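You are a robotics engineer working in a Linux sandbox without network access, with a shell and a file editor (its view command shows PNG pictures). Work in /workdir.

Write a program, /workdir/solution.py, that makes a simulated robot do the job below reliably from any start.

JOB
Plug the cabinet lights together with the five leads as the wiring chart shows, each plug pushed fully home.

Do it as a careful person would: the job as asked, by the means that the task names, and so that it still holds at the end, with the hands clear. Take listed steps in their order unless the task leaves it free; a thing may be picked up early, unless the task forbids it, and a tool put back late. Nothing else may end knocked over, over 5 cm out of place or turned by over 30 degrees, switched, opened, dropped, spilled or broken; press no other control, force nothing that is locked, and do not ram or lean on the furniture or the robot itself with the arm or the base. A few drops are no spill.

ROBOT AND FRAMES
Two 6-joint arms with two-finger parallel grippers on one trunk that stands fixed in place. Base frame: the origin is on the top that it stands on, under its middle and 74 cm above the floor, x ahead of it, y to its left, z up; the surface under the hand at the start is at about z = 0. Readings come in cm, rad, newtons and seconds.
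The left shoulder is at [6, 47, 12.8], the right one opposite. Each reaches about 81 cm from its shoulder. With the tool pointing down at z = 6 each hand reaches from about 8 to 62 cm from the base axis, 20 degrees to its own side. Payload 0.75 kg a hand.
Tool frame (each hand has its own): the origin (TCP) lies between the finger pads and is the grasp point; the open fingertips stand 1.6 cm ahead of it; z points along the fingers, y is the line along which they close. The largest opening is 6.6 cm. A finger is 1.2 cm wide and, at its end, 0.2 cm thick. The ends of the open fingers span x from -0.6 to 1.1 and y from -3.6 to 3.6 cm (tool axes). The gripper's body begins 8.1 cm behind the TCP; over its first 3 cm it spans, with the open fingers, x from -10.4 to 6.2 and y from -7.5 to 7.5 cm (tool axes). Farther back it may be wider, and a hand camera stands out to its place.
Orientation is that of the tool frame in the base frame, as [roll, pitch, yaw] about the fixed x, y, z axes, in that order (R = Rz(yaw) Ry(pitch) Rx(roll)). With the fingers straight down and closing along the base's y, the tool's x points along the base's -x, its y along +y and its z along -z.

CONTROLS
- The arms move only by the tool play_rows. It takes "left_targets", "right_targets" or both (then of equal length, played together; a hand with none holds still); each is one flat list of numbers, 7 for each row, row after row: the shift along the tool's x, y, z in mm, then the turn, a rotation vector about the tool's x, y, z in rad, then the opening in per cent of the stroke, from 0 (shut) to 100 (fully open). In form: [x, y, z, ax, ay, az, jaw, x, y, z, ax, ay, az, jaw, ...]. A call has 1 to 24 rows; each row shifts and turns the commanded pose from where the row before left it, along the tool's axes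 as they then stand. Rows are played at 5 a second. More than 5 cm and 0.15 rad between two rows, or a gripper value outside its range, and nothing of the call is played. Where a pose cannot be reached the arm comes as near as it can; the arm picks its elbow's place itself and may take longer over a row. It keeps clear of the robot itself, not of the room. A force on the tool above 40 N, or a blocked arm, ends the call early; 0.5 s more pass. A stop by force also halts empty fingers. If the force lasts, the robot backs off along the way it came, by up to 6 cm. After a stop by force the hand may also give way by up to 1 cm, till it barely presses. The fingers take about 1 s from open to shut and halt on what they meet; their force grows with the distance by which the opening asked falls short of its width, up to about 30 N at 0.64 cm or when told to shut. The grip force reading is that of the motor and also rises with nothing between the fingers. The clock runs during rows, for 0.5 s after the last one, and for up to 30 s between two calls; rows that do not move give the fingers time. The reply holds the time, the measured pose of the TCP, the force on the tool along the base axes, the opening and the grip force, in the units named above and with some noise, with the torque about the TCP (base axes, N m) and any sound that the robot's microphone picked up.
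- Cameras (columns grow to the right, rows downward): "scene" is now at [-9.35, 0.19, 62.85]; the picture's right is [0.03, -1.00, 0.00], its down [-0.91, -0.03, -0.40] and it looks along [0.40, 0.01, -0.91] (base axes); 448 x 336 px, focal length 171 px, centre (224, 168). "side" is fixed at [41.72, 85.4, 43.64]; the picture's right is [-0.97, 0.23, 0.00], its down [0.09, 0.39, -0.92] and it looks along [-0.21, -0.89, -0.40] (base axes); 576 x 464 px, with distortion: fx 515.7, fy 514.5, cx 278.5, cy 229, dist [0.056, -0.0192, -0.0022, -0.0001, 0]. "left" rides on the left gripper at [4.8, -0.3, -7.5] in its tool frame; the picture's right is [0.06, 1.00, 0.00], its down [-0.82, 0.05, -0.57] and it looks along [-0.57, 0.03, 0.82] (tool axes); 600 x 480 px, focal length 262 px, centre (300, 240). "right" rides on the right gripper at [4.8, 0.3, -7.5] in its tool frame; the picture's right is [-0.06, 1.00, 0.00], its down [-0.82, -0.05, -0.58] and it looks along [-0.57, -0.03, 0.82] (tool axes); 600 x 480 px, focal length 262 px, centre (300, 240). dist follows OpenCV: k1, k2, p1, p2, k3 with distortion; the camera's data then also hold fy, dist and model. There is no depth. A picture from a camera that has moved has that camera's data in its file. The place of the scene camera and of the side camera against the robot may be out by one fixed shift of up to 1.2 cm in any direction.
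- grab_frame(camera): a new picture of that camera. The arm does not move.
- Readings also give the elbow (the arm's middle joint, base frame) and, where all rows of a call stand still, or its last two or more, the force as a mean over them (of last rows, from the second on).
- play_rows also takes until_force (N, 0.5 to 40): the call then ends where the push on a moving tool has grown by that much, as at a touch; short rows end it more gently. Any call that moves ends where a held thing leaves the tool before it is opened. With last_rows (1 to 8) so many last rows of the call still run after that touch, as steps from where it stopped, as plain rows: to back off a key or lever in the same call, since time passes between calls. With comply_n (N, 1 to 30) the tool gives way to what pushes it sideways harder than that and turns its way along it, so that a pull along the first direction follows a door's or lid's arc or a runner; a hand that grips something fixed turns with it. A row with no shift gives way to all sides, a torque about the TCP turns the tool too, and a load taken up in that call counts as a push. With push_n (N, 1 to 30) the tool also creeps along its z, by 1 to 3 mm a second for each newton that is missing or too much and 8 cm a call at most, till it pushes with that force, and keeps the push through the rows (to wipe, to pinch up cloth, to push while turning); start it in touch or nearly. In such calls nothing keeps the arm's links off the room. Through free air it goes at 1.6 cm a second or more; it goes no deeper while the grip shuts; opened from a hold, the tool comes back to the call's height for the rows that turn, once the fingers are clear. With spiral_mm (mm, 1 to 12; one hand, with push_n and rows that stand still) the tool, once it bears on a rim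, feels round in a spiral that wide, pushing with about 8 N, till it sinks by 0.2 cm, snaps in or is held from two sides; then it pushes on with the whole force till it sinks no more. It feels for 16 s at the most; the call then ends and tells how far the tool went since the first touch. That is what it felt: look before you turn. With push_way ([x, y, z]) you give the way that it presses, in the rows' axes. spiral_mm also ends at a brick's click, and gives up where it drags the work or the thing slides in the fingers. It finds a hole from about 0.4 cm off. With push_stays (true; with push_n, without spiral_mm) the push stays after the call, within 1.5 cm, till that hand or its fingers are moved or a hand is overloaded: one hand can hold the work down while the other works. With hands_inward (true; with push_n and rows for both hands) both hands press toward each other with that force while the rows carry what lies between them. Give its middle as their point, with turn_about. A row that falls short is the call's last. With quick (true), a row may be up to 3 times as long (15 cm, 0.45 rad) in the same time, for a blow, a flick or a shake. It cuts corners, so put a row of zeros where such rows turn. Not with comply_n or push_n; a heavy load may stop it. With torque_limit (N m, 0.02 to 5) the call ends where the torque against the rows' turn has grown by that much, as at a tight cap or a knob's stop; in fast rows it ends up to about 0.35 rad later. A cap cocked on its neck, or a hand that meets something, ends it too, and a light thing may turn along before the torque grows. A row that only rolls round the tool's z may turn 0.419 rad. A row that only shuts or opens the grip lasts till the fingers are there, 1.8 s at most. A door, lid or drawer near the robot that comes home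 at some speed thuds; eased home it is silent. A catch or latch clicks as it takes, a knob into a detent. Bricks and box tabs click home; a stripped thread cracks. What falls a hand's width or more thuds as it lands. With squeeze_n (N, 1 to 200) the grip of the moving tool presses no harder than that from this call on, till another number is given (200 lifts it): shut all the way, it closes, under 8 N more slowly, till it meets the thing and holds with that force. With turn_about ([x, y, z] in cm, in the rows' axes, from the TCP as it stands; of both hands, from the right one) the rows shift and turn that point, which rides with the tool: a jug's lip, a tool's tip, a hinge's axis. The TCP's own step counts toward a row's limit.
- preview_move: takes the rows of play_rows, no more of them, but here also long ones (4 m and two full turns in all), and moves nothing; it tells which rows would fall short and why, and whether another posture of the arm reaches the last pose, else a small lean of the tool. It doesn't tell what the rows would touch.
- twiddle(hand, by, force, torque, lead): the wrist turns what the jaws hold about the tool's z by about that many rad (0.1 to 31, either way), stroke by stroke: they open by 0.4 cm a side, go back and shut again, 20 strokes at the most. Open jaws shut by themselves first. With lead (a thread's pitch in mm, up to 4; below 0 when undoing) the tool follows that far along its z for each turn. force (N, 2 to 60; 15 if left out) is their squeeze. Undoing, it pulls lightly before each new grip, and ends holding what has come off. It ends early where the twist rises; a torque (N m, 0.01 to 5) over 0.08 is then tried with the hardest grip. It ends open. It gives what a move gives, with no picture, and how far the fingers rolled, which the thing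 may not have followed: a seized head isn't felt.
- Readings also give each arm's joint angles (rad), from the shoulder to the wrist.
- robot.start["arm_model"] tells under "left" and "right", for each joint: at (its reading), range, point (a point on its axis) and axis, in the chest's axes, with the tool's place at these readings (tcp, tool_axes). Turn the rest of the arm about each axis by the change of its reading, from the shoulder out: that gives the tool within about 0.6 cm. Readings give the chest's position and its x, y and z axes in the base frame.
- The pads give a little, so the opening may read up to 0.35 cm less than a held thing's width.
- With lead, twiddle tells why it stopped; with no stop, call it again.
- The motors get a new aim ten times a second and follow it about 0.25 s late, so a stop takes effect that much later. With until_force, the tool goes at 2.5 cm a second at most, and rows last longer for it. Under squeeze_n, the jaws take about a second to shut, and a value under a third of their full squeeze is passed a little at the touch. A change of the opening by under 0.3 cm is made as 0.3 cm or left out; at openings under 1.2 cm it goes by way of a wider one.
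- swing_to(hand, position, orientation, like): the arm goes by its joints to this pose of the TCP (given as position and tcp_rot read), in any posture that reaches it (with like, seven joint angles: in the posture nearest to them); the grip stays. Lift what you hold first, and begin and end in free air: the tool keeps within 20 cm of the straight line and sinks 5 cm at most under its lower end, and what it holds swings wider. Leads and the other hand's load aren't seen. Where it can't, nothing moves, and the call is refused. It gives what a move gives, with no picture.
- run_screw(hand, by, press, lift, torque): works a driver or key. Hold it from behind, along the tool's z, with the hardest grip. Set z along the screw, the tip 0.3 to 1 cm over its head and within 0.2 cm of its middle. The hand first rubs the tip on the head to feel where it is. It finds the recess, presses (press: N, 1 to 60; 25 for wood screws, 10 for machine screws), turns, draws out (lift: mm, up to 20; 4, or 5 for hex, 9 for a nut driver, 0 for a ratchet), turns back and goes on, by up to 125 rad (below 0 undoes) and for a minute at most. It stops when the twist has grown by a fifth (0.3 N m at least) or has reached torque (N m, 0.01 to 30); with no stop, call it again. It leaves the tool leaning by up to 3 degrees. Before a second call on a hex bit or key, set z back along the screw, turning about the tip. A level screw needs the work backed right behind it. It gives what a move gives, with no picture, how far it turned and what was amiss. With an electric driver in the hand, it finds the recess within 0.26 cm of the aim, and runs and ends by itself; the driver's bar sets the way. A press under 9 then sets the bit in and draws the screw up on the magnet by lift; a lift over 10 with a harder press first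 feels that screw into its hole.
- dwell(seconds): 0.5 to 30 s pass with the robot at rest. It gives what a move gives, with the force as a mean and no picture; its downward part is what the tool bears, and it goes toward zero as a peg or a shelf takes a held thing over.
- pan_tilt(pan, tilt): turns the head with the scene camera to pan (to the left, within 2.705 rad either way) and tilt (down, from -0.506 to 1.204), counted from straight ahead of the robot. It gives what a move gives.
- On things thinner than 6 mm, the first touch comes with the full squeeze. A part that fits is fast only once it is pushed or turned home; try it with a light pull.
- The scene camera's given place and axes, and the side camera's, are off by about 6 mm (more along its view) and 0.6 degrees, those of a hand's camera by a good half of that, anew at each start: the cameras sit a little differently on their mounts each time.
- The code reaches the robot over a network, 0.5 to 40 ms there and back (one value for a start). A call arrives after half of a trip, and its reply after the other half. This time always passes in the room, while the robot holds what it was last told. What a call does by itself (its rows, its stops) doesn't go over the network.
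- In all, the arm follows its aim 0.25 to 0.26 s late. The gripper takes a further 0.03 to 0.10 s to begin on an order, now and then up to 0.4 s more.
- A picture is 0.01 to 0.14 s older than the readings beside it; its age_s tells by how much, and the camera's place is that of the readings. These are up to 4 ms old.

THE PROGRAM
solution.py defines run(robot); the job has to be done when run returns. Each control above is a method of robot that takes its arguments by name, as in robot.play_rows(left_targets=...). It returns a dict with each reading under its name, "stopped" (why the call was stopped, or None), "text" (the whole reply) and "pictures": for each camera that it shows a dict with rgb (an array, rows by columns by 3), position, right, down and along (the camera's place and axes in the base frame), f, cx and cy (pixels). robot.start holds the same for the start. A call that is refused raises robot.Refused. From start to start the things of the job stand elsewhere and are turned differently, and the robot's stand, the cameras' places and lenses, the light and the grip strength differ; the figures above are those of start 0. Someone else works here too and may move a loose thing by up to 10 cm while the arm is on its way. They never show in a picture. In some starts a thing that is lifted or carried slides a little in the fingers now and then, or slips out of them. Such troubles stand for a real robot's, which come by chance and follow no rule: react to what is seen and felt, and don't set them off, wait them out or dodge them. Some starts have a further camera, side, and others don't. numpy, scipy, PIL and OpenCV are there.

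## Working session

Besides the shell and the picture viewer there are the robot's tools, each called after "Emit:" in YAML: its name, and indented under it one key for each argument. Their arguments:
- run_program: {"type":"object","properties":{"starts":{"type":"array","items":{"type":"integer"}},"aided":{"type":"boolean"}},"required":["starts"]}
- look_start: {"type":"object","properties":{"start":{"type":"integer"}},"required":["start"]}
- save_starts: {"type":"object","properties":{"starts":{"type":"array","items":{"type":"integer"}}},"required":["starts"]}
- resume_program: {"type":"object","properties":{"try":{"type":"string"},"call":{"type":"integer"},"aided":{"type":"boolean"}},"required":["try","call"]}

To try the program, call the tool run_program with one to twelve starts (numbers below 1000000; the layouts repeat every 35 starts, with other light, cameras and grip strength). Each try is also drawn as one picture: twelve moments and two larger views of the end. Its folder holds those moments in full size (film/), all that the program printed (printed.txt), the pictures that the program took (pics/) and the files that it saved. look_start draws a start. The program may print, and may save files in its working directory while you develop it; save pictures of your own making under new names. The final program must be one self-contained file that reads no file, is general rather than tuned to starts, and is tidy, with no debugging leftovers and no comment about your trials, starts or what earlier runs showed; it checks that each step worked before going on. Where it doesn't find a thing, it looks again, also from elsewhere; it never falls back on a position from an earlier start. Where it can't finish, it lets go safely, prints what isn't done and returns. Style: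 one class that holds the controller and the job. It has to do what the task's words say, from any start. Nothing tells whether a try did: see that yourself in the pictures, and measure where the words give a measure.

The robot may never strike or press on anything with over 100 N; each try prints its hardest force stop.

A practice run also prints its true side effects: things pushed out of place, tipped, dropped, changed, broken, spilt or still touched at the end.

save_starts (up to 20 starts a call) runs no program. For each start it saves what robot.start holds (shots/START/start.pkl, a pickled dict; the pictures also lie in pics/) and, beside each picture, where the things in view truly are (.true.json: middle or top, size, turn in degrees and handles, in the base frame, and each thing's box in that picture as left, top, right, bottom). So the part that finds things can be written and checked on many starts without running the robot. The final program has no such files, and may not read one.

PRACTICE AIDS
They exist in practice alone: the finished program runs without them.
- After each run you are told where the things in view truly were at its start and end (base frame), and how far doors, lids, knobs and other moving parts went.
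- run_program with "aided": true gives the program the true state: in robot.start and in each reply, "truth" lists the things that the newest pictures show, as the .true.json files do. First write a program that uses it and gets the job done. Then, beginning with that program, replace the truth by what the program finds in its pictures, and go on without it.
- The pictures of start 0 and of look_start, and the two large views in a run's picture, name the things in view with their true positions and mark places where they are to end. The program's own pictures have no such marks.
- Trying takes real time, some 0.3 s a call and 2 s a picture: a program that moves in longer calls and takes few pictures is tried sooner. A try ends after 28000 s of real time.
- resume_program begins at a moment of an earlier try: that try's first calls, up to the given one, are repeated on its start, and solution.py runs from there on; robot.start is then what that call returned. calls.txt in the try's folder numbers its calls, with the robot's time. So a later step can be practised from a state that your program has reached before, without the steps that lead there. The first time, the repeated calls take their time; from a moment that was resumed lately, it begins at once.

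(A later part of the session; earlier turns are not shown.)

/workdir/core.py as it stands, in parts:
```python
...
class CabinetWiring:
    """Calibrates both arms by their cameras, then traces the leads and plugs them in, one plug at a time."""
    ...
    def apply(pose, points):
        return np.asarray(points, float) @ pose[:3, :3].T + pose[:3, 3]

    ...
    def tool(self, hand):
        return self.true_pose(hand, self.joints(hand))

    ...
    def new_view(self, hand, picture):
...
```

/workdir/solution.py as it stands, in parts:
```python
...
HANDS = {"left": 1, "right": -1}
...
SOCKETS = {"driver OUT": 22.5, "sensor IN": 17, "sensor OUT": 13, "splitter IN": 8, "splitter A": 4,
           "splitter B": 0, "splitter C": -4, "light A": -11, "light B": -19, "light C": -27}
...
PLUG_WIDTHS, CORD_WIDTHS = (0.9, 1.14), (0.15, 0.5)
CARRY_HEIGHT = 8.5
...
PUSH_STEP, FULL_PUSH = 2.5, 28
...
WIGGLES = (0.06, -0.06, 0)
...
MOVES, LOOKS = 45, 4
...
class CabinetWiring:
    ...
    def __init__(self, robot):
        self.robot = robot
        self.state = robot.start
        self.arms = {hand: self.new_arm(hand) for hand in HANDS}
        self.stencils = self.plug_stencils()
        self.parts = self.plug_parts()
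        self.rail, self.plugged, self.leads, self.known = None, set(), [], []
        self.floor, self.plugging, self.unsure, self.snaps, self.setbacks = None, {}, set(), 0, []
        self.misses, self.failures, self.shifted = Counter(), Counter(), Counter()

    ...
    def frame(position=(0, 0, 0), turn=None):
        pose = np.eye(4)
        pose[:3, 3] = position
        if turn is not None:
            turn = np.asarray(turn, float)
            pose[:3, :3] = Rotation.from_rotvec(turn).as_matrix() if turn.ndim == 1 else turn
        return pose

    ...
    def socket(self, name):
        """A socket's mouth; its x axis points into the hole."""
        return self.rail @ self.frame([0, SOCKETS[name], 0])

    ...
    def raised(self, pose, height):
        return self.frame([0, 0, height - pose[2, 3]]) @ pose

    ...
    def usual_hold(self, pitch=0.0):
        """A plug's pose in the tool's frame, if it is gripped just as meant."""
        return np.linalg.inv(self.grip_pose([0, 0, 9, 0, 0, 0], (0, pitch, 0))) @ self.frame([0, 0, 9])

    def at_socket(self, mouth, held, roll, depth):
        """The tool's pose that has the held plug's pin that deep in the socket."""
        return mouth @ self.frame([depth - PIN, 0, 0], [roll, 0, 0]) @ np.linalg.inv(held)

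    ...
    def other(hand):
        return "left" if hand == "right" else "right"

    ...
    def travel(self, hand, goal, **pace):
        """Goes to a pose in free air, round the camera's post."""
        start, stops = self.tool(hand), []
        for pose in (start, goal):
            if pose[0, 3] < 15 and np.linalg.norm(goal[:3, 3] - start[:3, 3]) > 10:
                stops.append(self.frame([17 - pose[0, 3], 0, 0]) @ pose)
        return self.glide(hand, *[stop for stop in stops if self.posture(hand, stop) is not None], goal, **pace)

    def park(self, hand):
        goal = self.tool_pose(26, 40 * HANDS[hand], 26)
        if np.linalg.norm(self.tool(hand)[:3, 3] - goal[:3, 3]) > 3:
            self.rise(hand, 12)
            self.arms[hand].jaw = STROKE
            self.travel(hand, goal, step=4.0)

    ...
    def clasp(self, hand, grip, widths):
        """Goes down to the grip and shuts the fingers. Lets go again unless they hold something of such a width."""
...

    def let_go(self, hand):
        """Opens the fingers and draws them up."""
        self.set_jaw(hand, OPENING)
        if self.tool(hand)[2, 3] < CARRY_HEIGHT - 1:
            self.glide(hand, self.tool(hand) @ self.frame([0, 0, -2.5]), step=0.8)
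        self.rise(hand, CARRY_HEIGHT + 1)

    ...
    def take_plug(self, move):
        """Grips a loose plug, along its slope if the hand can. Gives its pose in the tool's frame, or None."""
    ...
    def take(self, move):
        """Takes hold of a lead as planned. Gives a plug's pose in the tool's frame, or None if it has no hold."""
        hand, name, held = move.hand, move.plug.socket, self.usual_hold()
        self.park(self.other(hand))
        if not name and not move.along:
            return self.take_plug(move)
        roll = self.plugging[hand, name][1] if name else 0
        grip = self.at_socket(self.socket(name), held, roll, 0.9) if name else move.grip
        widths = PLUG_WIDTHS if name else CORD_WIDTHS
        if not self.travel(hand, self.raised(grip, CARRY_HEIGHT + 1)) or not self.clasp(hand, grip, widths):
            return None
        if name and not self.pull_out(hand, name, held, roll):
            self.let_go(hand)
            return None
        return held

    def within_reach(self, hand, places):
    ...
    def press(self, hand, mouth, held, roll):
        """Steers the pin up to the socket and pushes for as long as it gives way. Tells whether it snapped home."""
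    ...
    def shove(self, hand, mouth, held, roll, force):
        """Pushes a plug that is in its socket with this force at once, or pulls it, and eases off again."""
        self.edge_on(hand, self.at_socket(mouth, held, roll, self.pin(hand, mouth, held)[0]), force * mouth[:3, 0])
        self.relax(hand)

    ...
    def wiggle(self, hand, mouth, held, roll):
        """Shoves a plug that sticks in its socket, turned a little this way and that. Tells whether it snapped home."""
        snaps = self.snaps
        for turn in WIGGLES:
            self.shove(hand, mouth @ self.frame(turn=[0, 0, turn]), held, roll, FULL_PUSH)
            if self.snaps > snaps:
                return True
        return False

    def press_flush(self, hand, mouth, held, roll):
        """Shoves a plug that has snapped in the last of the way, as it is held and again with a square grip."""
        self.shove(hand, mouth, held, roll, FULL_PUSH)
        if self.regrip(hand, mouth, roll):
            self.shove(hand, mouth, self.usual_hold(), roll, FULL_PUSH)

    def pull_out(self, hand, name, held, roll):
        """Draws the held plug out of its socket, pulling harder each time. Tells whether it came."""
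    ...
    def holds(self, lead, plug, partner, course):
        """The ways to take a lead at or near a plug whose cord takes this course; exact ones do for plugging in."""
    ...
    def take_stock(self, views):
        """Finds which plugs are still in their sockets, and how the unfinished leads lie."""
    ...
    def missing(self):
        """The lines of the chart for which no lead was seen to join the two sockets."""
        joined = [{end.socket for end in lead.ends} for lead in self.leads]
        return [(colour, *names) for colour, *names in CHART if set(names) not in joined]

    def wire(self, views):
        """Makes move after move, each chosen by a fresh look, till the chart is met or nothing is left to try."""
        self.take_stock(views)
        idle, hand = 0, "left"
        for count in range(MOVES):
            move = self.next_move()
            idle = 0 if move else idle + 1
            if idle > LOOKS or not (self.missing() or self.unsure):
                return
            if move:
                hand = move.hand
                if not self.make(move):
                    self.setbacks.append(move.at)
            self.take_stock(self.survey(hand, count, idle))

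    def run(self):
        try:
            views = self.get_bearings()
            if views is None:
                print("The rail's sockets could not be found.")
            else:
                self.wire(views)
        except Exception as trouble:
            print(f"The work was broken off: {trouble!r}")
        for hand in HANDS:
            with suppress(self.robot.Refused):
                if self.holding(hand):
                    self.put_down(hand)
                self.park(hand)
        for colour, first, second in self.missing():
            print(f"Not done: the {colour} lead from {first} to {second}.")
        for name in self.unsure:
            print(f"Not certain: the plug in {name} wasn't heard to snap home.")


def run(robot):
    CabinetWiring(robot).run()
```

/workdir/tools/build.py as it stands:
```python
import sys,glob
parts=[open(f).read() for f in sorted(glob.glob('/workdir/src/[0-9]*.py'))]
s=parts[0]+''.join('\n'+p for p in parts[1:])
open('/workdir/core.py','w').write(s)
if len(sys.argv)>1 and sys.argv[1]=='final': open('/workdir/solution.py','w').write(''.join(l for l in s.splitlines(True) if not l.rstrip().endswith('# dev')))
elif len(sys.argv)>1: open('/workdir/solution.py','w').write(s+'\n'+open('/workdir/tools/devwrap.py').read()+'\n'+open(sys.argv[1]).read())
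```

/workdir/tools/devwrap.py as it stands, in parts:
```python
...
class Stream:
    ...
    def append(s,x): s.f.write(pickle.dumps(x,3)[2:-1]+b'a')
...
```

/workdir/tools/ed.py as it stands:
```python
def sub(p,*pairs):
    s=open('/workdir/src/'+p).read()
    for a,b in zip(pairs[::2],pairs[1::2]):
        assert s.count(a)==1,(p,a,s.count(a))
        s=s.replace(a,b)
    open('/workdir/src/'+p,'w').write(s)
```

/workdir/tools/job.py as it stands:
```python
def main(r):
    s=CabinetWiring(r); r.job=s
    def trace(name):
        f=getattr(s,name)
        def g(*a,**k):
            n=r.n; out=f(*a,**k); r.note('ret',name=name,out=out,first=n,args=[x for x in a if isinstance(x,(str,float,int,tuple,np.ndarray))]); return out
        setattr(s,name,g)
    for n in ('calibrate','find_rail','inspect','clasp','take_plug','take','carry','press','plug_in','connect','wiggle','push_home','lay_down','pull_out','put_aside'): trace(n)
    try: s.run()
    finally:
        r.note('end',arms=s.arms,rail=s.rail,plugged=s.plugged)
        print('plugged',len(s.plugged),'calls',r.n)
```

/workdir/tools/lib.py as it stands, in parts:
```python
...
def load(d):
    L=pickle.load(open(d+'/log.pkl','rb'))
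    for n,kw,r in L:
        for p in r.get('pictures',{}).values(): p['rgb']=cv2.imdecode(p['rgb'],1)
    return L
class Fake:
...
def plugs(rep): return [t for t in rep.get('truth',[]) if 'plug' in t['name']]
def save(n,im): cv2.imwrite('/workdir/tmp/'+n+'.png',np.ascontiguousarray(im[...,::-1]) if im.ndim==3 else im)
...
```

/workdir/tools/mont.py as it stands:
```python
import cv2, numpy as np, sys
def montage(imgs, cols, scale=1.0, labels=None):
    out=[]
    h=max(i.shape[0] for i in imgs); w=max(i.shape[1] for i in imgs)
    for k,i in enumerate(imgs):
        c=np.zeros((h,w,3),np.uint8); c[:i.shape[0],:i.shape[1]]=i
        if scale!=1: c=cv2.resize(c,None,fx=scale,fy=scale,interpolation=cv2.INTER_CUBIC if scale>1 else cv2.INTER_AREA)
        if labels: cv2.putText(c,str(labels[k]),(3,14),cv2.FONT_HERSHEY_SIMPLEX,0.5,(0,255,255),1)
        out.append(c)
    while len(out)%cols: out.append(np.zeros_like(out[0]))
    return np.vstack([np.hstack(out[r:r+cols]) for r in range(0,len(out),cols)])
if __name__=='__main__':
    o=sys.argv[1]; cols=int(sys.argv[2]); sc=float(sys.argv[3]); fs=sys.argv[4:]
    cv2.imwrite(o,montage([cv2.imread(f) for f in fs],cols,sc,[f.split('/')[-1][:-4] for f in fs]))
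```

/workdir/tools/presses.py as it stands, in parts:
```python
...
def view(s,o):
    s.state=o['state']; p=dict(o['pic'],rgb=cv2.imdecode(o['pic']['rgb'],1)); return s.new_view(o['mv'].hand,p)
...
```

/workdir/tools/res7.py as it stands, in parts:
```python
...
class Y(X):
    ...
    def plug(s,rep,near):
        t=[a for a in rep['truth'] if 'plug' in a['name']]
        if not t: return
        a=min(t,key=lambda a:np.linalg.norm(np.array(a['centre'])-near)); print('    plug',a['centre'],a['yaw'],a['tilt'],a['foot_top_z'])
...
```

View /workdir/tmp/a.png

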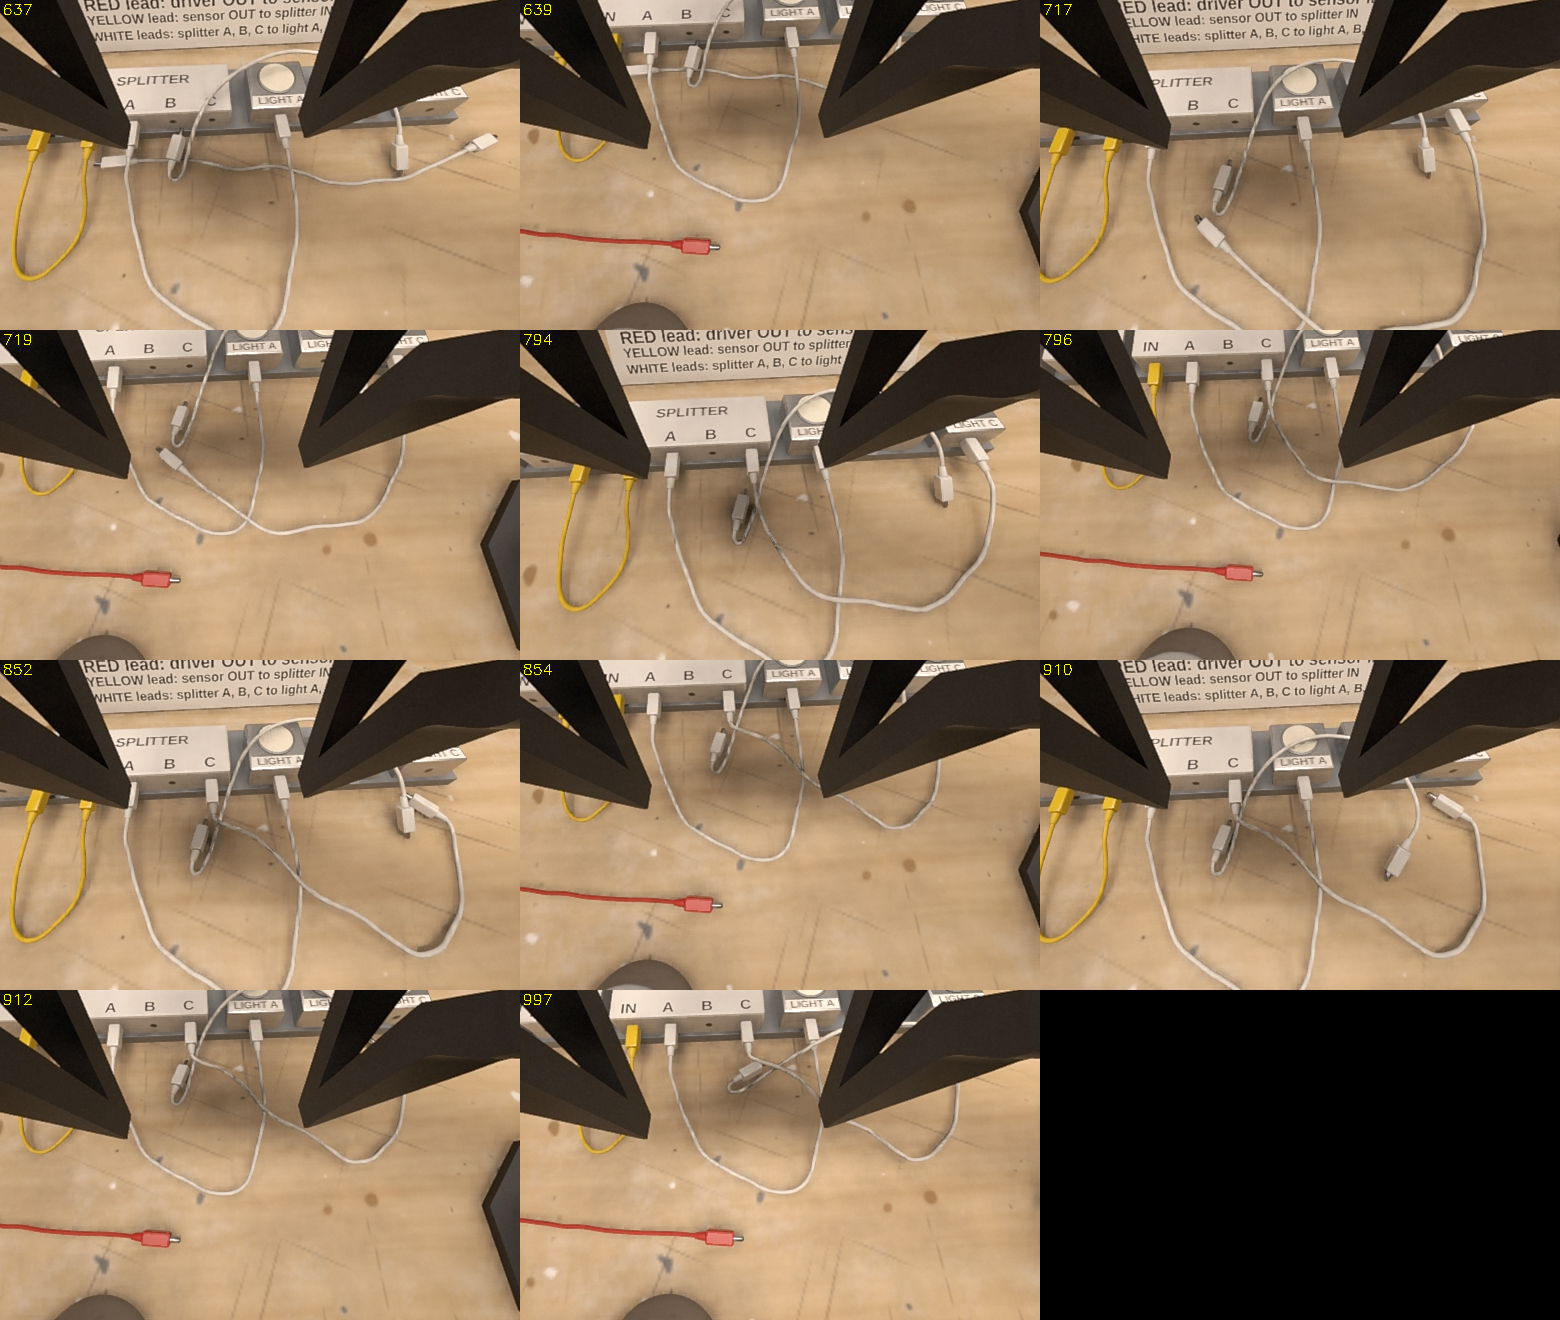

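```bash
cd /workdir; sed -n 1,75p src/30_calib.py; cat > tmp/aims.py <<'E'
# collects the aim pictures with the true plug
from lib import *
from core import *
out=[]
for d in sorted(glob.glob('runs/02[123]_start*')):
    L=pickle.load(open(d+'/log.pkl','rb')); s=CabinetWiring(Fake(L)); c=0
    s.arms=[kw for n,kw,r in L if n=='note' and kw['tag']=='end'][0]['arms'] if any(n=='note' and kw['tag']=='end' for n,kw,r in L) else None
    if s.arms is None: continue
    for n,kw,r in L[1:]:
        if n=='note':
            if kw['tag']=='plan': m=kw['move']; first=True
            if kw['tag'] in('aim','held'):
                h=m.hand; p=dict(last['pictures'][h]); png=p['rgb']; p['rgb']=cv2.imdecode(png,1); v=s.new_view(h,p); tool=s.tool(h)
                at=(tool@kw['held'])[:3,3]; t=min(plugs(last),key=lambda t:np.linalg.norm(np.array(t['centre'])-at),default=None)
                v.rgb=png
                out.append(Item(run=d[5:],call=c,tag=kw['tag'],view=v,tool=tool,held=kw['held'],colour=m.lead.colour,truth=t,wood=s.arms[h].wood,width=s.state[h+'_width'],first=first,hoist=m.landing is not None,lowest=getattr(m,'lowest',0),lean=m.lean,ok=None,unplug=bool(m.plug.socket)))
                if kw['tag']=='aim': first=False
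            if kw['tag']=='ret' and kw['name']=='press': out[-1].ok=kw['out']; out[-1].depth=depth
            if kw['tag']=='press': depth=kw['depth']
            continue
        c+=1
        if 'left_position' in r: s.state=r
        if n=='grab_frame': last=r
pickle.dump(out,open('tmp/aims.pkl','wb')); print(len(out),out[1].truth)
E
./py tmp/aims.py
```

```text
    # ------------------------------------------------------------------ pictures and self-calibration

    def given_pose(self, picture):
        axes = np.array([picture["right"], picture["down"], picture["along"]], float).T
        return self.frame(picture["position"], Rotation.from_matrix(axes).as_matrix())

    def new_view(self, hand, picture):
        read = self.given_pose(picture) @ np.linalg.inv(self.arms[hand].given_mount)
        q = self.solve(hand, read, self.joints(hand), truly=False)
        q = self.joints(hand) if q is None else q
        view = Item(hand=hand, q=q, levers=self.levers(hand, q), rgb=np.asarray(picture["rgb"], np.uint8),
                    f=picture["f"], centre=np.array([picture["cx"], picture["cy"]]) - 0.5,
                    width=self.state[hand + "_width"])
        self.place(view)
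        return view

    def place(self, view):
        view.tool = self.true_pose(view.hand, view.q, view.levers)
        view.camera = view.tool @ self.arms[view.hand].mount

    def look(self, hand):
        return self.new_view(hand, self.robot.grab_frame(camera=hand)["pictures"][hand])

    @staticmethod
    def project(view, points):
        local = (np.asarray(points, float) - view.camera[:3, 3]) @ view.camera[:3, :3]
        return view.centre + view.f * local[..., :2] / np.maximum(local[..., 2:], 0.1)

    @staticmethod
    def sight(view, pixels):
        """The lines of sight through pixels, in the camera's axes."""
        flat = (np.asarray(pixels, float) - view.centre) / view.f
        return np.concatenate([flat, np.ones(flat.shape[:-1] + (1,))], -1)

    def on_level(self, view, pixels, height):
        rays = self.sight(view, pixels) @ view.camera[:3, :3].T
        return view.camera[:3, 3] + rays * (height - view.camera[2, 3]) / np.minimum(rays[..., 2:], -1e-3)

    def find_fingers(self, hand, views):
        """Finds what the open fingers hide, and from their tips how the camera sits on the hand."""
        arm, view = self.arms[hand], views[0]
        steady = np.percentile([v.rgb.mean(2) for v in views], 75, axis=0).astype(np.float32)
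        on_tool = Item(camera=arm.given_mount, f=view.f, centre=view.centre)
        matrix, sums, levels = np.zeros((3, 3)), np.zeros(3), []
        for side in (-1, 1):
            corners = np.array([[x, side * view.width / 2, FINGERTIP] for x in (0.74, -0.26)])
            u, v = self.project(on_tool, corners).mean(0).astype(int) - 45
            patch = cv2.resize(steady[v:v + 90, u:u + 90], None, fx=4, fy=4)
            levels.append(cv2.threshold(patch.astype(np.uint8), 0, 255, cv2.THRESH_OTSU)[0])
            outlines = cv2.findContours(np.uint8(patch < levels[-1]), cv2.RETR_EXTERNAL, cv2.CHAIN_APPROX_NONE)[0]
            outline = (max(outlines, key=cv2.contourArea)[:, 0] + 0.5) / 4 - 0.5 + [u, v]
            for corner, way in zip(corners, ([-0.5 * side, -1], [-side, 0.1])):
                ray = arm.given_mount[:3, :3] @ self.sight(view, outline[np.argmax(outline @ way)])
                across = np.eye(3) - np.outer(ray, ray) / (ray @ ray)
                matrix += across
                sums += across @ corner
        place = np.linalg.solve(matrix, sums)
        if np.linalg.norm(place - arm.given_mount[:3, 3]) < 1.2:
            arm.mount[:3, 3] = place
        dark = np.uint8(steady < np.mean(levels))
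        labels = cv2.connectedComponents(cv2.morphologyEx(dark, cv2.MORPH_OPEN, np.ones((5, 5))))[1]
        hidden = np.zeros_like(dark)
        for half in np.array_split(np.arange(dark.shape[1]), 2):
            rows, columns = np.nonzero((labels[:, half] > 0) & (np.arange(len(dark)) > 160)[:, None])
            finger = labels[rows, half[columns]]
            mine = finger == np.bincount(finger).argmax()
            cv2.fillConvexPoly(hidden, cv2.convexHull(np.c_[half[columns[mine]], rows[mine]].astype(np.int32)), 1)
        arm.free = cv2.dilate(hidden, np.ones((7, 7))) == 0

    def shared_marks(self, views):
        """Marks that two views share: the views' numbers and the two lines of sight to each."""
        sift, matcher, marks = cv2.SIFT_create(contrastThreshold=0.02), cv2.BFMatcher(), []
        for view in views:
            grey = cv2.GaussianBlur(np.log(view.rgb.mean(2) + 15), (0, 0), 0.6)
            detail = grey - cv2.GaussianBlur(grey, (0, 0), 12)Traceback (most recent call last):
  File "/workdir/tmp/aims.py", line 6, in <module>
    L=pickle.load(open(d+'/log.pkl','rb')); s=CabinetWiring(Fake(L)); c=0
                  ~~~~^^^^^^^^^^^^^^^^^^^
FileNotFoundError: [Errno 2] No such file or directory: 'runs/021_start16/log.pkl'
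```

```bash
cd /workdir && sed -i "s#glob.glob('runs/02\[123\]_start\*')#[f[:-8] for f in glob.glob('runs/02[123]_start*/log.pkl')]#" tmp/aims.py && ./py tmp/aims.py && cat > tmp/aims2.py <<'E'
from lib import *
from core import *
A=pickle.load(open('tmp/aims.pkl','rb')); S=CabinetWiring
for tag in('held','aim'):
    D=[]
    for a in A:
        if a.tag!=tag or not a.first or a.truth is None: continue
        off=S.apply(np.linalg.inv(a.tool@a.held),a.truth['centre']); want=np.degrees(np.arccos(abs((a.tool@a.held)[2,0])))
        D.append([*off,a.truth.get('tilt',90)-want])
        if tag=='aim' and (abs(D[-1][3])>9 or np.abs(off).max()>.35 or a.ok==False and a.depth<.5): print(a.run,a.call,a.colour,'hoist' if a.hoist else '','high' if a.lowest>.3 else '',a.lean,off,a.truth.get('tilt'),'w%.2f'%a.width,a.ok,'%.2f'%a.depth)
    D=np.array(D); print(tag,len(D),'median',np.median(D,0),'p90',np.percentile(np.abs(D),90,0))
E
./py tmp/aims2.py
```

```text
641 {'name': 'white plug', 'centre': [31.1, -26.5, 3.2], 'size': [1.2, 1.2, 4.6], 'yaw': 175.0, 'tilt': 95, 'foot_top_z': [2.4, 4.0]}
held 312 median [ 0.01 -0.   -0.    0.  ] p90 [0.41 0.51 0.07 1.02]
021_start1 100 white hoist  (0, 0, 0) [-0.62 -0.36 -0.03] 95 w1.09 True 0.95
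021_start1 174 white   (0, 0, 0) [-0.09 -0.39 -0.08] 90 w1.09 True 0.83
021_start1 283 white hoist  (0, 0, 0) [-0.39 -0.45  0.  ] 97 w1.09 True 0.98
021_start1 358 white   (0, 0, 0) [ 0.05 -0.39 -0.23] 92 w1.09 True 0.36
021_start1 433 red hoist  (0, 0, 0) [ 0.18 -0.37 -0.13] 89 w1.09 True 0.84
021_start1 509 red   (0, -0.25, 0) [ 0.32 -0.29 -0.26] 89 w1.09 False -0.01
021_start1 605 white hoist  (0, 0, 0) [ 0.16 -0.36 -0.1 ] 90 w1.09 True 0.73
021_start1 742 white   (0, 0, 0) [-0.22 -0.41 -0.03] 90 w1.09 True 0.83
021_start1 1053 yellow   (0, 0, 0) [ 0.2  -0.39 -0.18] 89 w1.09 True 0.83
021_start12 418 white hoist high (0, 0, 0) [ 0.55  0.22 -0.14] 89 w1.10 True 0.79
021_start12 482 white   (0, 0, 0) [ 0.54  0.2  -0.07] 90 w1.10 True 0.80
021_start12 567 white hoist high (0, 0, 0) [ 0.42  0.14 -0.03] 90 w1.10 True 0.90
021_start12 749 white   (0, 0, 0) [ 0.46  0.22 -0.14] 89 w1.10 False 0.71
021_start12 847 white hoist high (0.2, 0, 0) [0.49 0.17 0.09] 90 w1.10 True 0.78
021_start12 923 white   (0.2, 0, 0) [ 0.53  0.15 -0.15] 89 w1.10 True 0.77
021_start13 95 red hoist  (0, 0, 0) [-0.6   0.03  0.09] 90 w1.09 False 0.98
021_start13 186 red   (0, 0, 0) [-0.65  0.01  0.06] 92 w1.09 False 0.93
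021_start13 282 white hoist  (0, 0, 0) [-0.41 -0.    0.1 ] 90 w1.09 True 0.49
021_start13 350 white   (0, 0, 0) [-0.39 -0.03 -0.04] 90 w1.09 True 0.81
021_start13 436 white hoist  (0, 0, 0) [-0.55  0.06 -0.02] 90 w1.09 False 0.92
021_start13 700 white hoist  (0, -0.25, 0) [-0.41 -0.04  0.05] 90 w1.09 True 0.83
021_start13 764 white  high (0, 0, 0) [-0.54  0.    0.03] 90 w1.09 False 0.78
021_start13 1000 yellow hoist  (0, 0, 0) [-0.38  0.05  0.09] 89 w1.09 True 0.84
021_start13 1081 yellow   (0, 0, 0) [-0.62 -0.04  0.05] 90 w1.09 False 0.90
021_start14 101 white hoist  (0, 0, 0) [-0.58  0.25  0.05] 91 w1.10 False 0.68
021_start14 273 white   (0, 0, 0) [-0.39  0.25  0.09] 90 w1.10 True 0.79
021_start14 360 white hoist  (0, 0, 0) [-0.56  0.22 -0.04] 99 w1.10 True 0.52
021_start14 506 red hoist  (0, 0, 0) [-0.87  0.2   0.06] 90 w1.10 True 0.88
021_start14 586 red   (0, 0, 0) [-0.76  0.23  0.03] 90 w1.10 True 0.98
021_start14 664 yellow hoist high (0, 0, 0) [-0.79  0.2  -0.05] 90 w1.10 True 0.86
021_start14 746 yellow   (0, 0, 0) [-0.74  0.18  0.  ] 90 w1.10 True 0.95
021_start14 828 white hoist  (0, 0, 0) [-0.43  0.26  0.09] 90 w1.10 False 0.78
021_start14 910 white   (0, 0, 0) [-0.62  0.21  0.05] 90 w1.10 True 0.52
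021_start15 167 yellow   (0, 0, 0.2) [ 0.5  -0.13  0.04] 90 w1.07 True 0.82
021_start15 250 white hoist  (0, 0, 0) [ 0.52 -0.12 -0.01] 90 w1.07 True 0.78
021_start15 315 white   (0, 0, 0) [ 0.59 -0.03 -0.06] 90 w1.07 True 0.66
021_start15 397 white hoist  (0, 0, 0) [ 0.48 -0.09 -0.21] 90 w1.07 True 0.82
021_start15 463 white  high (0, 0, 0) [ 0.36 -0.09  0.  ] 90 w1.07 True 0.91
021_start15 611 red   (0, 0, 0) [ 0.43 -0.13  0.1 ] 90 w1.07 True 0.72
021_start15 855 white  high (0, 0, 0) [ 0.56 -0.05 -0.1 ] 90 w1.07 True 0.78
021_start18 103 white hoist  (0, 0, 0) [-0.2  -0.41 -0.1 ] 89 w1.10 True 0.87
021_start18 170 white   (0, 0, 0) [-0.18 -0.4  -0.11] 90 w1.10 True 0.65
021_start18 253 white hoist  (0, 0, 0) [-0.09 -0.38 -0.05] 90 w1.10 True 0.81
021_start18 322 white   (0, 0, 0) [-0.24 -0.42 -0.16] 87 w1.10 True 0.70
021_start18 447 red hoist high (0, 0, 0) [ 0.19 -0.4  -0.02] 89 w1.10 True 0.83
021_start18 525 red   (0, 0, 0) [ 0.09 -0.48 -0.1 ] 89 w1.10 True 0.74
021_start18 603 yellow hoist high (0, 0, -0.2) [-0.13 -0.39 -0.01] 89 w1.10 True 0.92
021_start18 684 yellow   (0, 0, 0) [-0.15 -0.38 -0.15] 88 w1.10 True 0.91
021_start18 770 white hoist  (0, 0, -0.2) [-0.16 -0.41 -0.14] 90 w1.10 True 0.40
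021_start18 840 white   (0, 0, 0) [-0.29 -0.37 -0.16] 90 w1.10 True 0.69
021_start4 549 yellow hoist  (0, 0, 0) [-0.14 -0.05  0.03] 90 w1.09 False 0.28
021_start5 465 white hoist  (0, 0, 0) [0.05 0.32 0.04] 106 w1.08 False 0.02
021_start5 804 white hoist  (0, 0, 0) [-0.03  0.31  0.24] 86 w1.08 False 0.46
021_start6 409 white hoist  (0, 0, 0) [-0.35 -0.01  0.08] 90 w1.09 True 0.89
021_start6 603 red hoist high (0, 0, 0) [-0.42 -0.03  0.05] 86 w1.09 True 0.82
021_start8 100 yellow hoist  (0, 0, 0.2) [ 0.28  0.64 -0.14] 93 w1.09 True 0.80
021_start8 185 yellow   (0, 0, 0) [ 0.26  0.66 -0.13] 89 w1.09 True 0.55
021_start8 271 white hoist  (0, 0, 0) [ 0.59  0.68 -0.05] 90 w1.09 True 0.92
021_start8 343 white   (0, 0, 0) [ 0.4   0.59 -0.14] 90 w1.09 True 1.00
021_start8 426 white hoist  (0, 0, 0) [ 0.85  0.68 -0.07] 90 w1.09 True 0.88
021_start8 495 white   (0, 0, 0) [ 0.62  0.64 -0.02] 90 w1.09 True 0.84
021_start8 570 red hoist  (0, 0, -0.2) [ 0.16  0.56 -0.12] 90 w1.09 True 0.96
021_start8 650 red   (0, 0, 0) [-0.04  0.62 -0.12] 89 w1.09 True 0.98
021_start8 734 white hoist  (0, 0, 0) [ 0.76  0.61 -0.09] 93 w1.09 True 0.94
021_start8 803 white   (0, 0, 0) [0.54 0.56 0.  ] 90 w1.09 True 0.85
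022_start16 102 white hoist  (0, 0, 0) [ 0.4  -0.14 -0.05] 93 w1.08 True 0.75
022_start16 177 white   (0, 0, 0) [ 0.49 -0.18 -0.04] 90 w1.08 True 0.77
022_start16 268 white hoist  (0, 0, 0) [ 0.58 -0.09 -0.14] 94 w1.08 True 0.60
022_start16 426 red hoist  (0, 0, 0) [ 0.36 -0.14 -0.09] 91 w1.08 True 0.89
022_start16 517 red   (0, 0, 0) [ 0.42 -0.21  0.02] 90 w1.08 True 0.77
022_start16 786 white hoist  (0, 0, 0) [ 0.49 -0.1  -0.32] 89 w1.08 False -0.11
022_start17 101 white hoist high (0, 0, 0) [-0.7  -0.34 -0.07] 90 w1.09 True 0.88
022_start17 180 white   (0, 0, 0) [-0.38 -0.43  0.01] 90 w1.09 True 0.91
022_start17 272 white hoist  (0, 0, 0) [-0.42 -0.39 -0.11] 90 w1.09 True 0.50
022_start17 351 white   (0, 0, 0) [-0.57 -0.39 -0.1 ] 90 w1.09 True 0.85
022_start17 446 white hoist  (0, 0, 0) [-0.38 -0.39  0.01] 90 w1.09 True 0.92
022_start17 524 white   (0, 0, 0.2) [-0.43 -0.39 -0.05] 86 w1.09 True 0.82
022_start17 608 red hoist  (0, 0, 0) [-0.11 -0.43 -0.12] 89 w1.09 True 0.84
022_start17 688 red   (0, 0, 0) [-0.29 -0.37 -0.11] 89 w1.09 True 0.92
022_start17 838 yellow hoist  (0, 0, 0) [-0.34 -0.38 -0.03] 90 w1.09 True 0.98
022_start17 931 yellow   (0, 0, 0) [-0.4  -0.45 -0.15] 89 w1.09 True 1.07
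022_start19 264 red hoist  (0, 0, 0) [-0.51  0.29  0.04] 90 w1.08 True 0.81
022_start19 350 red   (0, 0, 0) [-0.56  0.33  0.02] 90 w1.08 True 0.92
022_start19 440 yellow hoist high (0, 0, 0) [-0.48  0.32  0.06] 90 w1.08 True 0.82
022_start19 528 yellow   (0, 0, 0) [-0.52  0.36 -0.01] 90 w1.08 True 0.86
022_start19 797 white hoist  (0, 0, 0) [-0.4   0.22 -0.05] 90 w1.08 True 0.86
022_start20 100 yellow hoist  (0, 0, -0.2) [-0.02 -0.4   0.01] 90 w1.08 True 0.81
022_start20 175 yellow   (0, 0, 0) [ 0.02 -0.37  0.17] 90 w1.08 True 0.77
022_start20 265 white hoist  (0, 0, 0.2) [-0.39 -0.38 -0.11] 94 w1.08 True 0.83
022_start20 344 white   (0, 0, 0) [-0.7  -0.26  0.04] 90 w1.08 True 0.88
022_start20 437 white hoist  (-0.2, 0, 0) [-0.27 -0.52 -0.06] 134 w1.08 False 0.45
022_start20 606 white hoist  (0, 0, 0.2) [ 0.04 -0.41  0.1 ] 88 w1.08 True 0.65
022_start20 692 white  high (0, 0, 0) [ 0.81 -0.34 -0.  ] 92 w1.09 False -1.16
022_start20 829 red hoist  (0, 0, -0.2) [ 0.12 -0.46  0.14] 90 w1.08 True 0.83
022_start20 913 red   (0, 0, 0) [ 0.18 -0.4   0.2 ] 91 w1.08 True 0.83
022_start20 1003 white hoist  (0, 0, 0.2) [-0.7  -0.28 -0.05] 95 w1.08 True 1.01
022_start20 1083 white   (0, 0, 0) [-0.2  -0.41  0.05] 90 w1.08 True 0.85
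022_start21 94 red hoist  (0, 0, 0.2) [-0.42 -0.25  0.15] 90 w1.08 True 0.89
022_start21 180 red   (0, 0, 0) [-0.43 -0.23  0.13] 88 w1.08 True 0.88
022_start21 299 yellow hoist high (0, 0, -0.2) [-0.38 -0.23  0.13] 90 w1.08 True 0.83
022_start21 481 white hoist  (0, 0, 0) [-0.4  -0.2  -0.01] 90 w1.08 True 0.77
022_start21 558 white   (0, 0, 0) [-0.66 -0.24 -0.14] 90 w1.08 True 0.79
022_start21 651 white hoist  (0.2, 0, 0) [-0.6  -0.21  0.11] 90 w1.08 True 0.50
022_start21 729 white   (0, 0, 0) [-0.65 -0.18 -0.1 ] 90 w1.08 True 0.79
022_start21 824 white hoist  (0, 0, 0) [-0.51 -0.2  -0.03] 90 w1.08 False 0.39
022_start21 1126 white hoist  (0, 0, 0) [-0.95 -0.21 -0.15] 92 w1.08 False 0.98
022_start21 1226 white   (0, 0, -0.2) [-0.62 -0.19 -0.11] 90 w1.08 True 0.67
022_start22 101 white hoist  (0, 0, 0) [ 0.12 -0.38 -0.03] 90 w1.08 True 0.93
022_start22 176 white   (0, 0, 0) [-0.05 -0.39  0.01] 90 w1.08 True 0.74
022_start22 270 white hoist  (0, 0, 0.2) [ 0.04 -0.4  -0.08] 90 w1.08 True 0.58
022_start22 433 red hoist  (0, 0, 0) [ 0.28 -0.36 -0.06] 90 w1.08 True 1.02
022_start22 511 red   (0, 0, 0) [ 0.23 -0.42 -0.01] 90 w1.11 True 0.97
022_start22 661 yellow hoist  (0, 0, 0) [ 0.38 -0.42 -0.02] 89 w1.11 True 0.82
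022_start22 754 yellow   (0, 0, 0) [ 0.36 -0.41 -0.  ] 91 w1.11 True 0.86
022_start22 842 white hoist  (0, -0.25, 0) [ 0.23 -0.38 -0.08] 90 w1.08 False 0.39
022_start22 930 white   (0, 0, 0) [ 0.01 -0.41  0.03] 90 w1.11 True 0.79
022_start23 559 white  high (0, 0, 0) [0.16 0.11 0.11] 91 w1.08 False 0.20
022_start25 177 white   (0, 0, 0) [ 0.12  0.38 -0.07] 89 w1.10 True 0.85
022_start25 496 yellow hoist  (0, 0, 0) [-0.03  0.38  0.  ] 91 w1.10 True 0.51
022_start25 589 yellow   (0, 0, 0) [-0.06  0.36 -0.03] 90 w1.10 True 0.62
022_start25 684 white hoist high (0, 0, 0) [ 0.2   0.37 -0.18] 90 w1.10 True 0.84
022_start25 763 white   (0, 0, 0) [ 0.04  0.38 -0.07] 89 w1.10 True 0.92
022_start25 859 white hoist  (0, 0, 0) [ 0.15  0.37 -0.  ] 89 w1.10 True 0.45
022_start26 101 white hoist  (0, 0, 0) [-0.5  -0.1   0.02] 90 w1.08 True 0.45
022_start26 179 white   (0, 0, 0) [-0.45 -0.08  0.03] 87 w1.08 True 0.82
022_start26 268 red hoist  (0, 0, 0) [-0.52 -0.12 -0.02] 90 w1.08 True 0.99
022_start26 350 red   (0, 0, 0) [-0.56 -0.08  0.04] 90 w1.08 True 1.00
022_start26 440 white hoist high (0, 0, 0) [-0.36 -0.1  -0.91] 78 w1.08 False 1.16
022_start26 778 white hoist  (0, -0.25, 0) [-0.47 -0.08  0.01] 90 w1.08 True 0.90
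022_start26 851 white  high (0, 0, 0) [-0.43 -0.04  0.03] 90 w1.08 True 0.87
022_start26 1025 white   (0, 0, 0) [-0.57 -0.09 -0.14] 91 w1.08 True 0.87
023_start35 101 white hoist  (0, 0, 0) [ 0.78 -0.31 -0.02] 95 w1.08 True 0.82
023_start35 178 white   (0, 0, 0) [ 0.62 -0.24 -0.13] 90 w1.08 True 0.80
023_start35 271 white hoist  (0, 0, 0) [ 0.77 -0.27 -0.14] 92 w1.08 True 0.87
023_start35 348 white  high (0, 0, 0) [ 0.62 -0.27 -0.1 ] 90 w1.08 True 0.80
023_start35 433 red hoist  (0, 0, 0) [ 0.98 -0.36  0.11] 90 w1.08 True 0.99
023_start35 513 red   (0, 0, 0) [ 0.93 -0.34  0.06] 92 w1.08 True 1.00
023_start35 611 white hoist  (0, -0.25, 0) [ 0.83 -0.33 -0.09] 89 w1.08 True 0.75
023_start35 683 white   (0, 0, 0) [ 0.69 -0.26 -0.05] 90 w1.08 True 0.85
023_start35 770 yellow hoist  (0, 0, 0.2) [ 0.75 -0.31  0.1 ] 89 w1.08 True 1.00
023_start35 863 yellow   (0, 0, 0) [ 0.78 -0.36 -0.03] 90 w1.08 True 0.97
023_start63 94 red hoist  (0, 0, 0) [ 0.19  0.35 -0.11] 90 w1.09 True 0.82
023_start63 179 red   (0, 0, 0) [ 0.1   0.35 -0.08] 89 w1.09 True 0.91
023_start63 469 white hoist  (0, 0, 0) [ 0.37  0.2  -0.02] 97 w1.09 True 0.93
023_start63 641 white hoist  (0, 0, 0) [ 0.42  0.23 -0.07] 90 w1.09 True 0.96
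023_start63 719 white   (0, 0, 0) [ 0.48  0.26 -0.01] 90 w1.09 True 1.01
023_start63 861 white hoist  (0, 0, 0) [0.39 0.27 0.15] 90 w1.09 False 0.55
023_start64 918 white  high (0, 0, 0) [-0.26  0.2   0.39] 95 w1.07 False -0.02
023_start65 103 yellow hoist high (0, 0, 0) [ 0.01 -0.41  0.25] 91 w1.09 True 1.04
023_start65 186 yellow   (0, 0, 0) [-0.14 -0.41  0.02] 90 w1.09 True 1.01
023_start65 282 white hoist  (0, 0, 0) [-0.13 -0.38  0.13] 91 w1.09 True 0.75
023_start65 360 white   (0, 0, 0) [-0.31 -0.44  0.12] 90 w1.09 True 0.70
023_start65 453 white hoist  (0, 0, 0) [-0.14 -0.42  0.11] 91 w1.09 True 0.89
023_start65 529 white   (0, 0, 0) [-0.2  -0.41  0.13] 90 w1.09 True 0.77
023_start65 614 red hoist  (0, 0, 0) [ 0.17 -0.37  0.4 ] 91 w1.09 False 0.61
023_start65 722 red   (0, 0, 0) [-0.01 -0.38  0.32] 94 w1.09 False 0.16
023_start65 842 white hoist  (0, -0.25, 0) [-0.1  -0.42  0.05] 92 w1.09 True 0.83
023_start65 917 white   (0, 0, 0) [-0.29 -0.39  0.14] 90 w1.09 True 0.48
023_start67 101 white hoist  (0, 0, 0) [ 0.45  0.1  -0.14] 92 w1.09 True 0.75
023_start67 356 white   (0, 0, 0) [ 0.37  0.06 -0.05] 90 w1.09 True 0.81
023_start68 100 white hoist  (0, 0, 0) [-0.17  0.39 -0.05] 90 w1.09 True 0.93
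023_start68 349 white   (0, 0, 0) [-0.08  0.38 -0.01] 90 w1.09 True 0.87
023_start68 598 yellow hoist high (0, 0, 0) [-0.39  0.29  0.21] 98 w1.09 False 0.08
023_start68 845 yellow   (0, 0, 0) [-0.18  0.35  0.04] 90 w1.09 True 0.84
023_start68 934 white hoist  (-0.2, 0, 0) [-0.19  0.38  0.05] 91 w1.09 True 0.87
023_start69 510 white   (0, 0, 0) [0.38 0.35 0.01] 89 w1.09 True 0.91
aim 306 median [-0.09  0.01 -0.01  0.1 ] p90 [0.6  0.41 0.15 2.83]
```

```bash
cd /workdir && sed -i "s#^pickle.dump(out#    rail=[kw for n,kw,r in L if n=='note' and kw['tag']=='end'][0]['rail']; s.rail=rail; T=np.array([t['centre'] for t in plugs(last)]); T=T[abs(T[:,2]-3.45)<.2]; E=np.array([s.seated(n)[:3,3] for n in SOCKETS]); dd=T-E[np.linalg.norm(T[:,None]-E,axis=2).argmin(1)]; g=np.median(dd,0)\n    for a in out:\n        if a.run==d[5:]: a.gauge=g\npickle.dump(out#" tmp/aims.py && ./py tmp/aims.py >/dev/null && cat > tmp/aims2.py <<'E'
from lib import *
from core import *
A=pickle.load(open('tmp/aims.pkl','rb')); S=CabinetWiring; D=[]; ims=[]
for k,a in enumerate(A):
    if a.tag!='aim' or not a.first or a.truth is None: continue
    off=S.apply(np.linalg.inv(a.tool@a.held),a.truth['centre']-a.gauge); D.append([*off,a.truth.get('tilt',90)-90])
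    if abs(D[-1][3])>7 or abs(off[0])>.6 or abs(off[2])>.3:
        print(k,a.run,a.call,a.colour,'hoist' if a.hoist else '','high' if a.lowest>.3 else '',a.lean,off,a.truth.get('tilt'),a.ok,'%.2f'%a.depth)
        for b in (A[k-1],a):
            im=cv2.imdecode(b.view.rgb,1)[110:300,235:365]; im=np.uint8(255*(im/255)**.7).copy(); cv2.putText(im,'%d %s'%(k,b.truth['tilt']),(2,12),0,.45,(255,255,0)); ims.append(im)
D=np.array(D); print(len(D),'median',np.median(D,0),'p90',np.percentile(np.abs(D),90,0))
ims+=[0*ims[0]]*(-len(ims)%12); save('a',np.vstack([np.hstack(ims[k:k+12]) for k in range(0,len(ims),12)]))
E
./py tmp/aims2.py
```

```text
66 021_start14 360 white hoist  (0, 0, 0) [ 0.15 -0.05 -0.12] 99 True 0.52
152 021_start5 465 white hoist  (0, 0, 0) [0.38 0.02 0.09] 106 False 0.02
158 021_start5 714 red   (0, 0, 0) [ 0.2  -0.03  0.08] 81 True 0.36
278 022_start20 437 white hoist  (-0.2, 0, 0) [-0.03 -0.13 -0.02] 134 False 0.45
286 022_start20 692 white  high (0, 0, 0) [ 1.06  0.05 -0.04] 92 False -1.16
412 022_start26 440 white hoist high (0, 0, 0) [ 0.15 -0.02 -0.89] 78 False 1.16
526 023_start64 918 white  high (0, 0, 0) [0.12 0.02 0.37] 95 False -0.02
608 023_start68 598 yellow hoist high (0, 0, 0) [-0.12 -0.05  0.19] 98 False 0.08
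306 median [ 0.1  -0.01  0.01  0.  ] p90 [0.33 0.07 0.13 3.  ]
```

View /workdir/tmp/a.png

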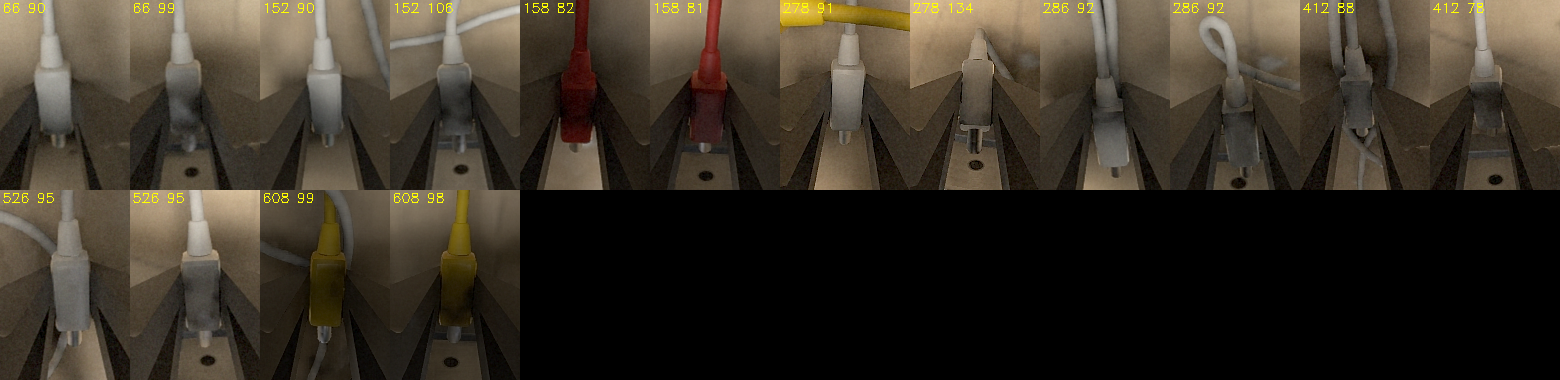

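```bash
cd /workdir && cat tools/ed.py && cat > tmp/e.py <<'E'
from ed import *
sub('60_hands',
'''        hand, name, held = move.hand, move.plug.socket, self.usual_hold()
        self.park(self.other(hand))
        if not name and not move.along:
            return self.take_plug(move)
        roll = self.plugging[hand, name][1] if name else 0
        grip = self.at_socket(self.socket(name), held, roll, 0.9) if name else move.grip
        widths = PLUG_WIDTHS if name else CORD_WIDTHS
        if not self.travel(hand, self.raised(grip, CARRY_HEIGHT + 1)) or not self.clasp(hand, grip, widths):
            return None
        if name and not self.pull_out(hand, name, held, roll):
            self.let_go(hand)
            return None
        return held
''',
'''        hand, name, held = move.hand, move.plug.socket, self.usual_hold()
        self.park(self.other(hand))
        if not name and not move.along:
            return self.take_plug(move)
        if not name:
            return held if self.reach_for(hand, move.grip, CORD_WIDTHS) else None
        roll = self.plugging[hand, name][1]
        if not self.reach_for(hand, self.at_socket(self.socket(name), held, roll, 0.9), PLUG_WIDTHS):
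            return None
        if not self.pull_out(hand, name, held, roll):
            self.let_go(hand)
            return None
        return held
''',
'''    def let_go(self, hand):
''',
'''    def reach_for(self, hand, grip, widths):
        """Goes over a grip and takes it. Tells whether the fingers hold something of such a width."""
        return self.travel(hand, self.raised(grip, CARRY_HEIGHT + 1)) and self.clasp(hand, grip, widths)

    def let_go(self, hand):
''',
'''        """Shoves a plug that sticks in its socket, turned a little this way and that. Tells whether it snapped home."""
        snaps = self.snaps
        for turn in WIGGLES:
            self.shove(hand, mouth @ self.frame(turn=[0, 0, turn]), held, roll, FULL_PUSH)
            if self.snaps > snaps:
                return True
        return False
''',
'''        """Shoves a plug that is in its socket, turned a little this way and that. Tells whether it snapped home."""
        snaps = self.snaps
        for turn in WIGGLES:
            self.shove(hand, mouth @ self.frame(turn=[0, 0, turn]), held, roll, FULL_PUSH)
        return self.snaps > snaps
''',
'''            self.shove(hand, mouth, self.usual_hold(), roll, FULL_PUSH)

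''',
'''            self.wiggle(hand, mouth, self.usual_hold(), roll)

    def press_again(self, name):
        """Shoves a plug once more, since its cord may have drawn it back. Tells whether the hand got hold of it."""
        hand = min(HANDS, key=lambda hand: self.plugging[hand, name])
        mouth, held, roll = self.socket(name), self.usual_hold(), self.plugging[hand, name][1]
        self.park(self.other(hand))
        for depth in (0.65, 1.1, 0.3):
            if self.reach_for(hand, self.at_socket(mouth, held, roll, depth), PLUG_WIDTHS):
                self.wiggle(hand, mouth, held, roll)
                self.let_go(hand)
                return True
        return False

''')
sub('80_job',
'''        """Makes move after move, each chosen by a fresh look, till the chart is met or nothing is left to try."""
        self.take_stock(views)
        idle, hand = 0, "left"
''',
'''        """Makes move after move, each chosen by a fresh look, till the chart is met or nothing is left to try.

        Then presses each plug once more, and looks whether all still holds."""
        self.take_stock(views)
        idle, hand, pressed = 0, "left", False
''',
'''            if idle > LOOKS or not (self.missing() or self.unsure):
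                return
            if move:
                hand = move.hand
''',
'''            if idle > LOOKS or not (self.missing() or self.unsure):
                if pressed:
                    return
                self.unpressed = [name for name in SOCKETS if name in self.plugged and not self.press_again(name)]
                idle, hand, pressed = 0, "right", True
            elif move:
                hand, pressed = move.hand, False
''',
'''            print(f"Not certain: the plug in {name} wasn't heard to snap home.")
''',
'''            print(f"Not certain: the plug in {name} wasn't heard to snap home.")
        for name in self.unpressed:
            print(f"Not certain: the plug in {name} couldn't be gripped for the last press.")
''')
sub('10_head','''        self.rail, self.plugged, self.leads, self.known = None, set(), [], []
''','''        self.rail, self.plugged, self.leads, self.known, self.unpressed = None, set(), [], [], []
''')
E
./py tmp/e.py && sed -i "s/'pull_out','put_aside')/'pull_out','put_aside','press_again','press_flush','regrip')/" tools/job.py && python3 tools/build.py tools/job.py && python3 -m py_compile solution.py && echo ok
```

```text
def sub(p,*pairs):
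    s=open('/workdir/src/'+p).read()
    for a,b in zip(pairs[::2],pairs[1::2]):
        assert s.count(a)==1,(p,a,s.count(a))
        s=s.replace(a,b)
    open('/workdir/src/'+p,'w').write(s)Traceback (most recent call last):
  File "/workdir/tmp/e.py", line 2, in <module>
    sub('60_hands',
    ~~~^^^^^^^^^^^^
    '''        hand, name, held = move.hand, move.plug.socket, self.usual_hold()
    ^^^^^^^^^^^^^^^^^^^^^^^^^^^^^^^^^^^^^^^^^^^^^^^^^^^^^^^^^^^^^^^^^^^^^^^^^^^^
    ...<65 lines>...
    
    
    ''')
    ^^^^
  File "/workdir/tools/ed.py", line 2, in sub
    s=open('/workdir/src/'+p).read()
      ~~~~^^^^^^^^^^^^^^^^^^^
FileNotFoundError: [Errno 2] No such file or directory: '/workdir/src/60_hands'
```

```bash
cd /workdir && sed -i "s/^sub('\([0-9a-z_]*\)'/sub('\1.py'/" tmp/e.py && ./py tmp/e.py && sed -i "s/'pull_out','put_aside')/'pull_out','put_aside','press_again','press_flush','regrip')/" tools/job.py && python3 tools/build.py tools/job.py && python3 -m py_compile solution.py && grep -n "press_again" solution.py | head; df -h /workdir | tail -1
```

```text
1178:    def press_again(self, name):
1570:                self.unpressed = [name for name in SOCKETS if name in self.plugged and not self.press_again(name)]
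1640:    for n in ('calibrate','find_rail','inspect','clasp','take_plug','take','carry','press','plug_in','connect','wiggle','push_home','lay_down','pull_out','put_aside','press_again','press_flush','regrip'): trace(n)
/dev/vda        252G   16G   66G  19% /
```

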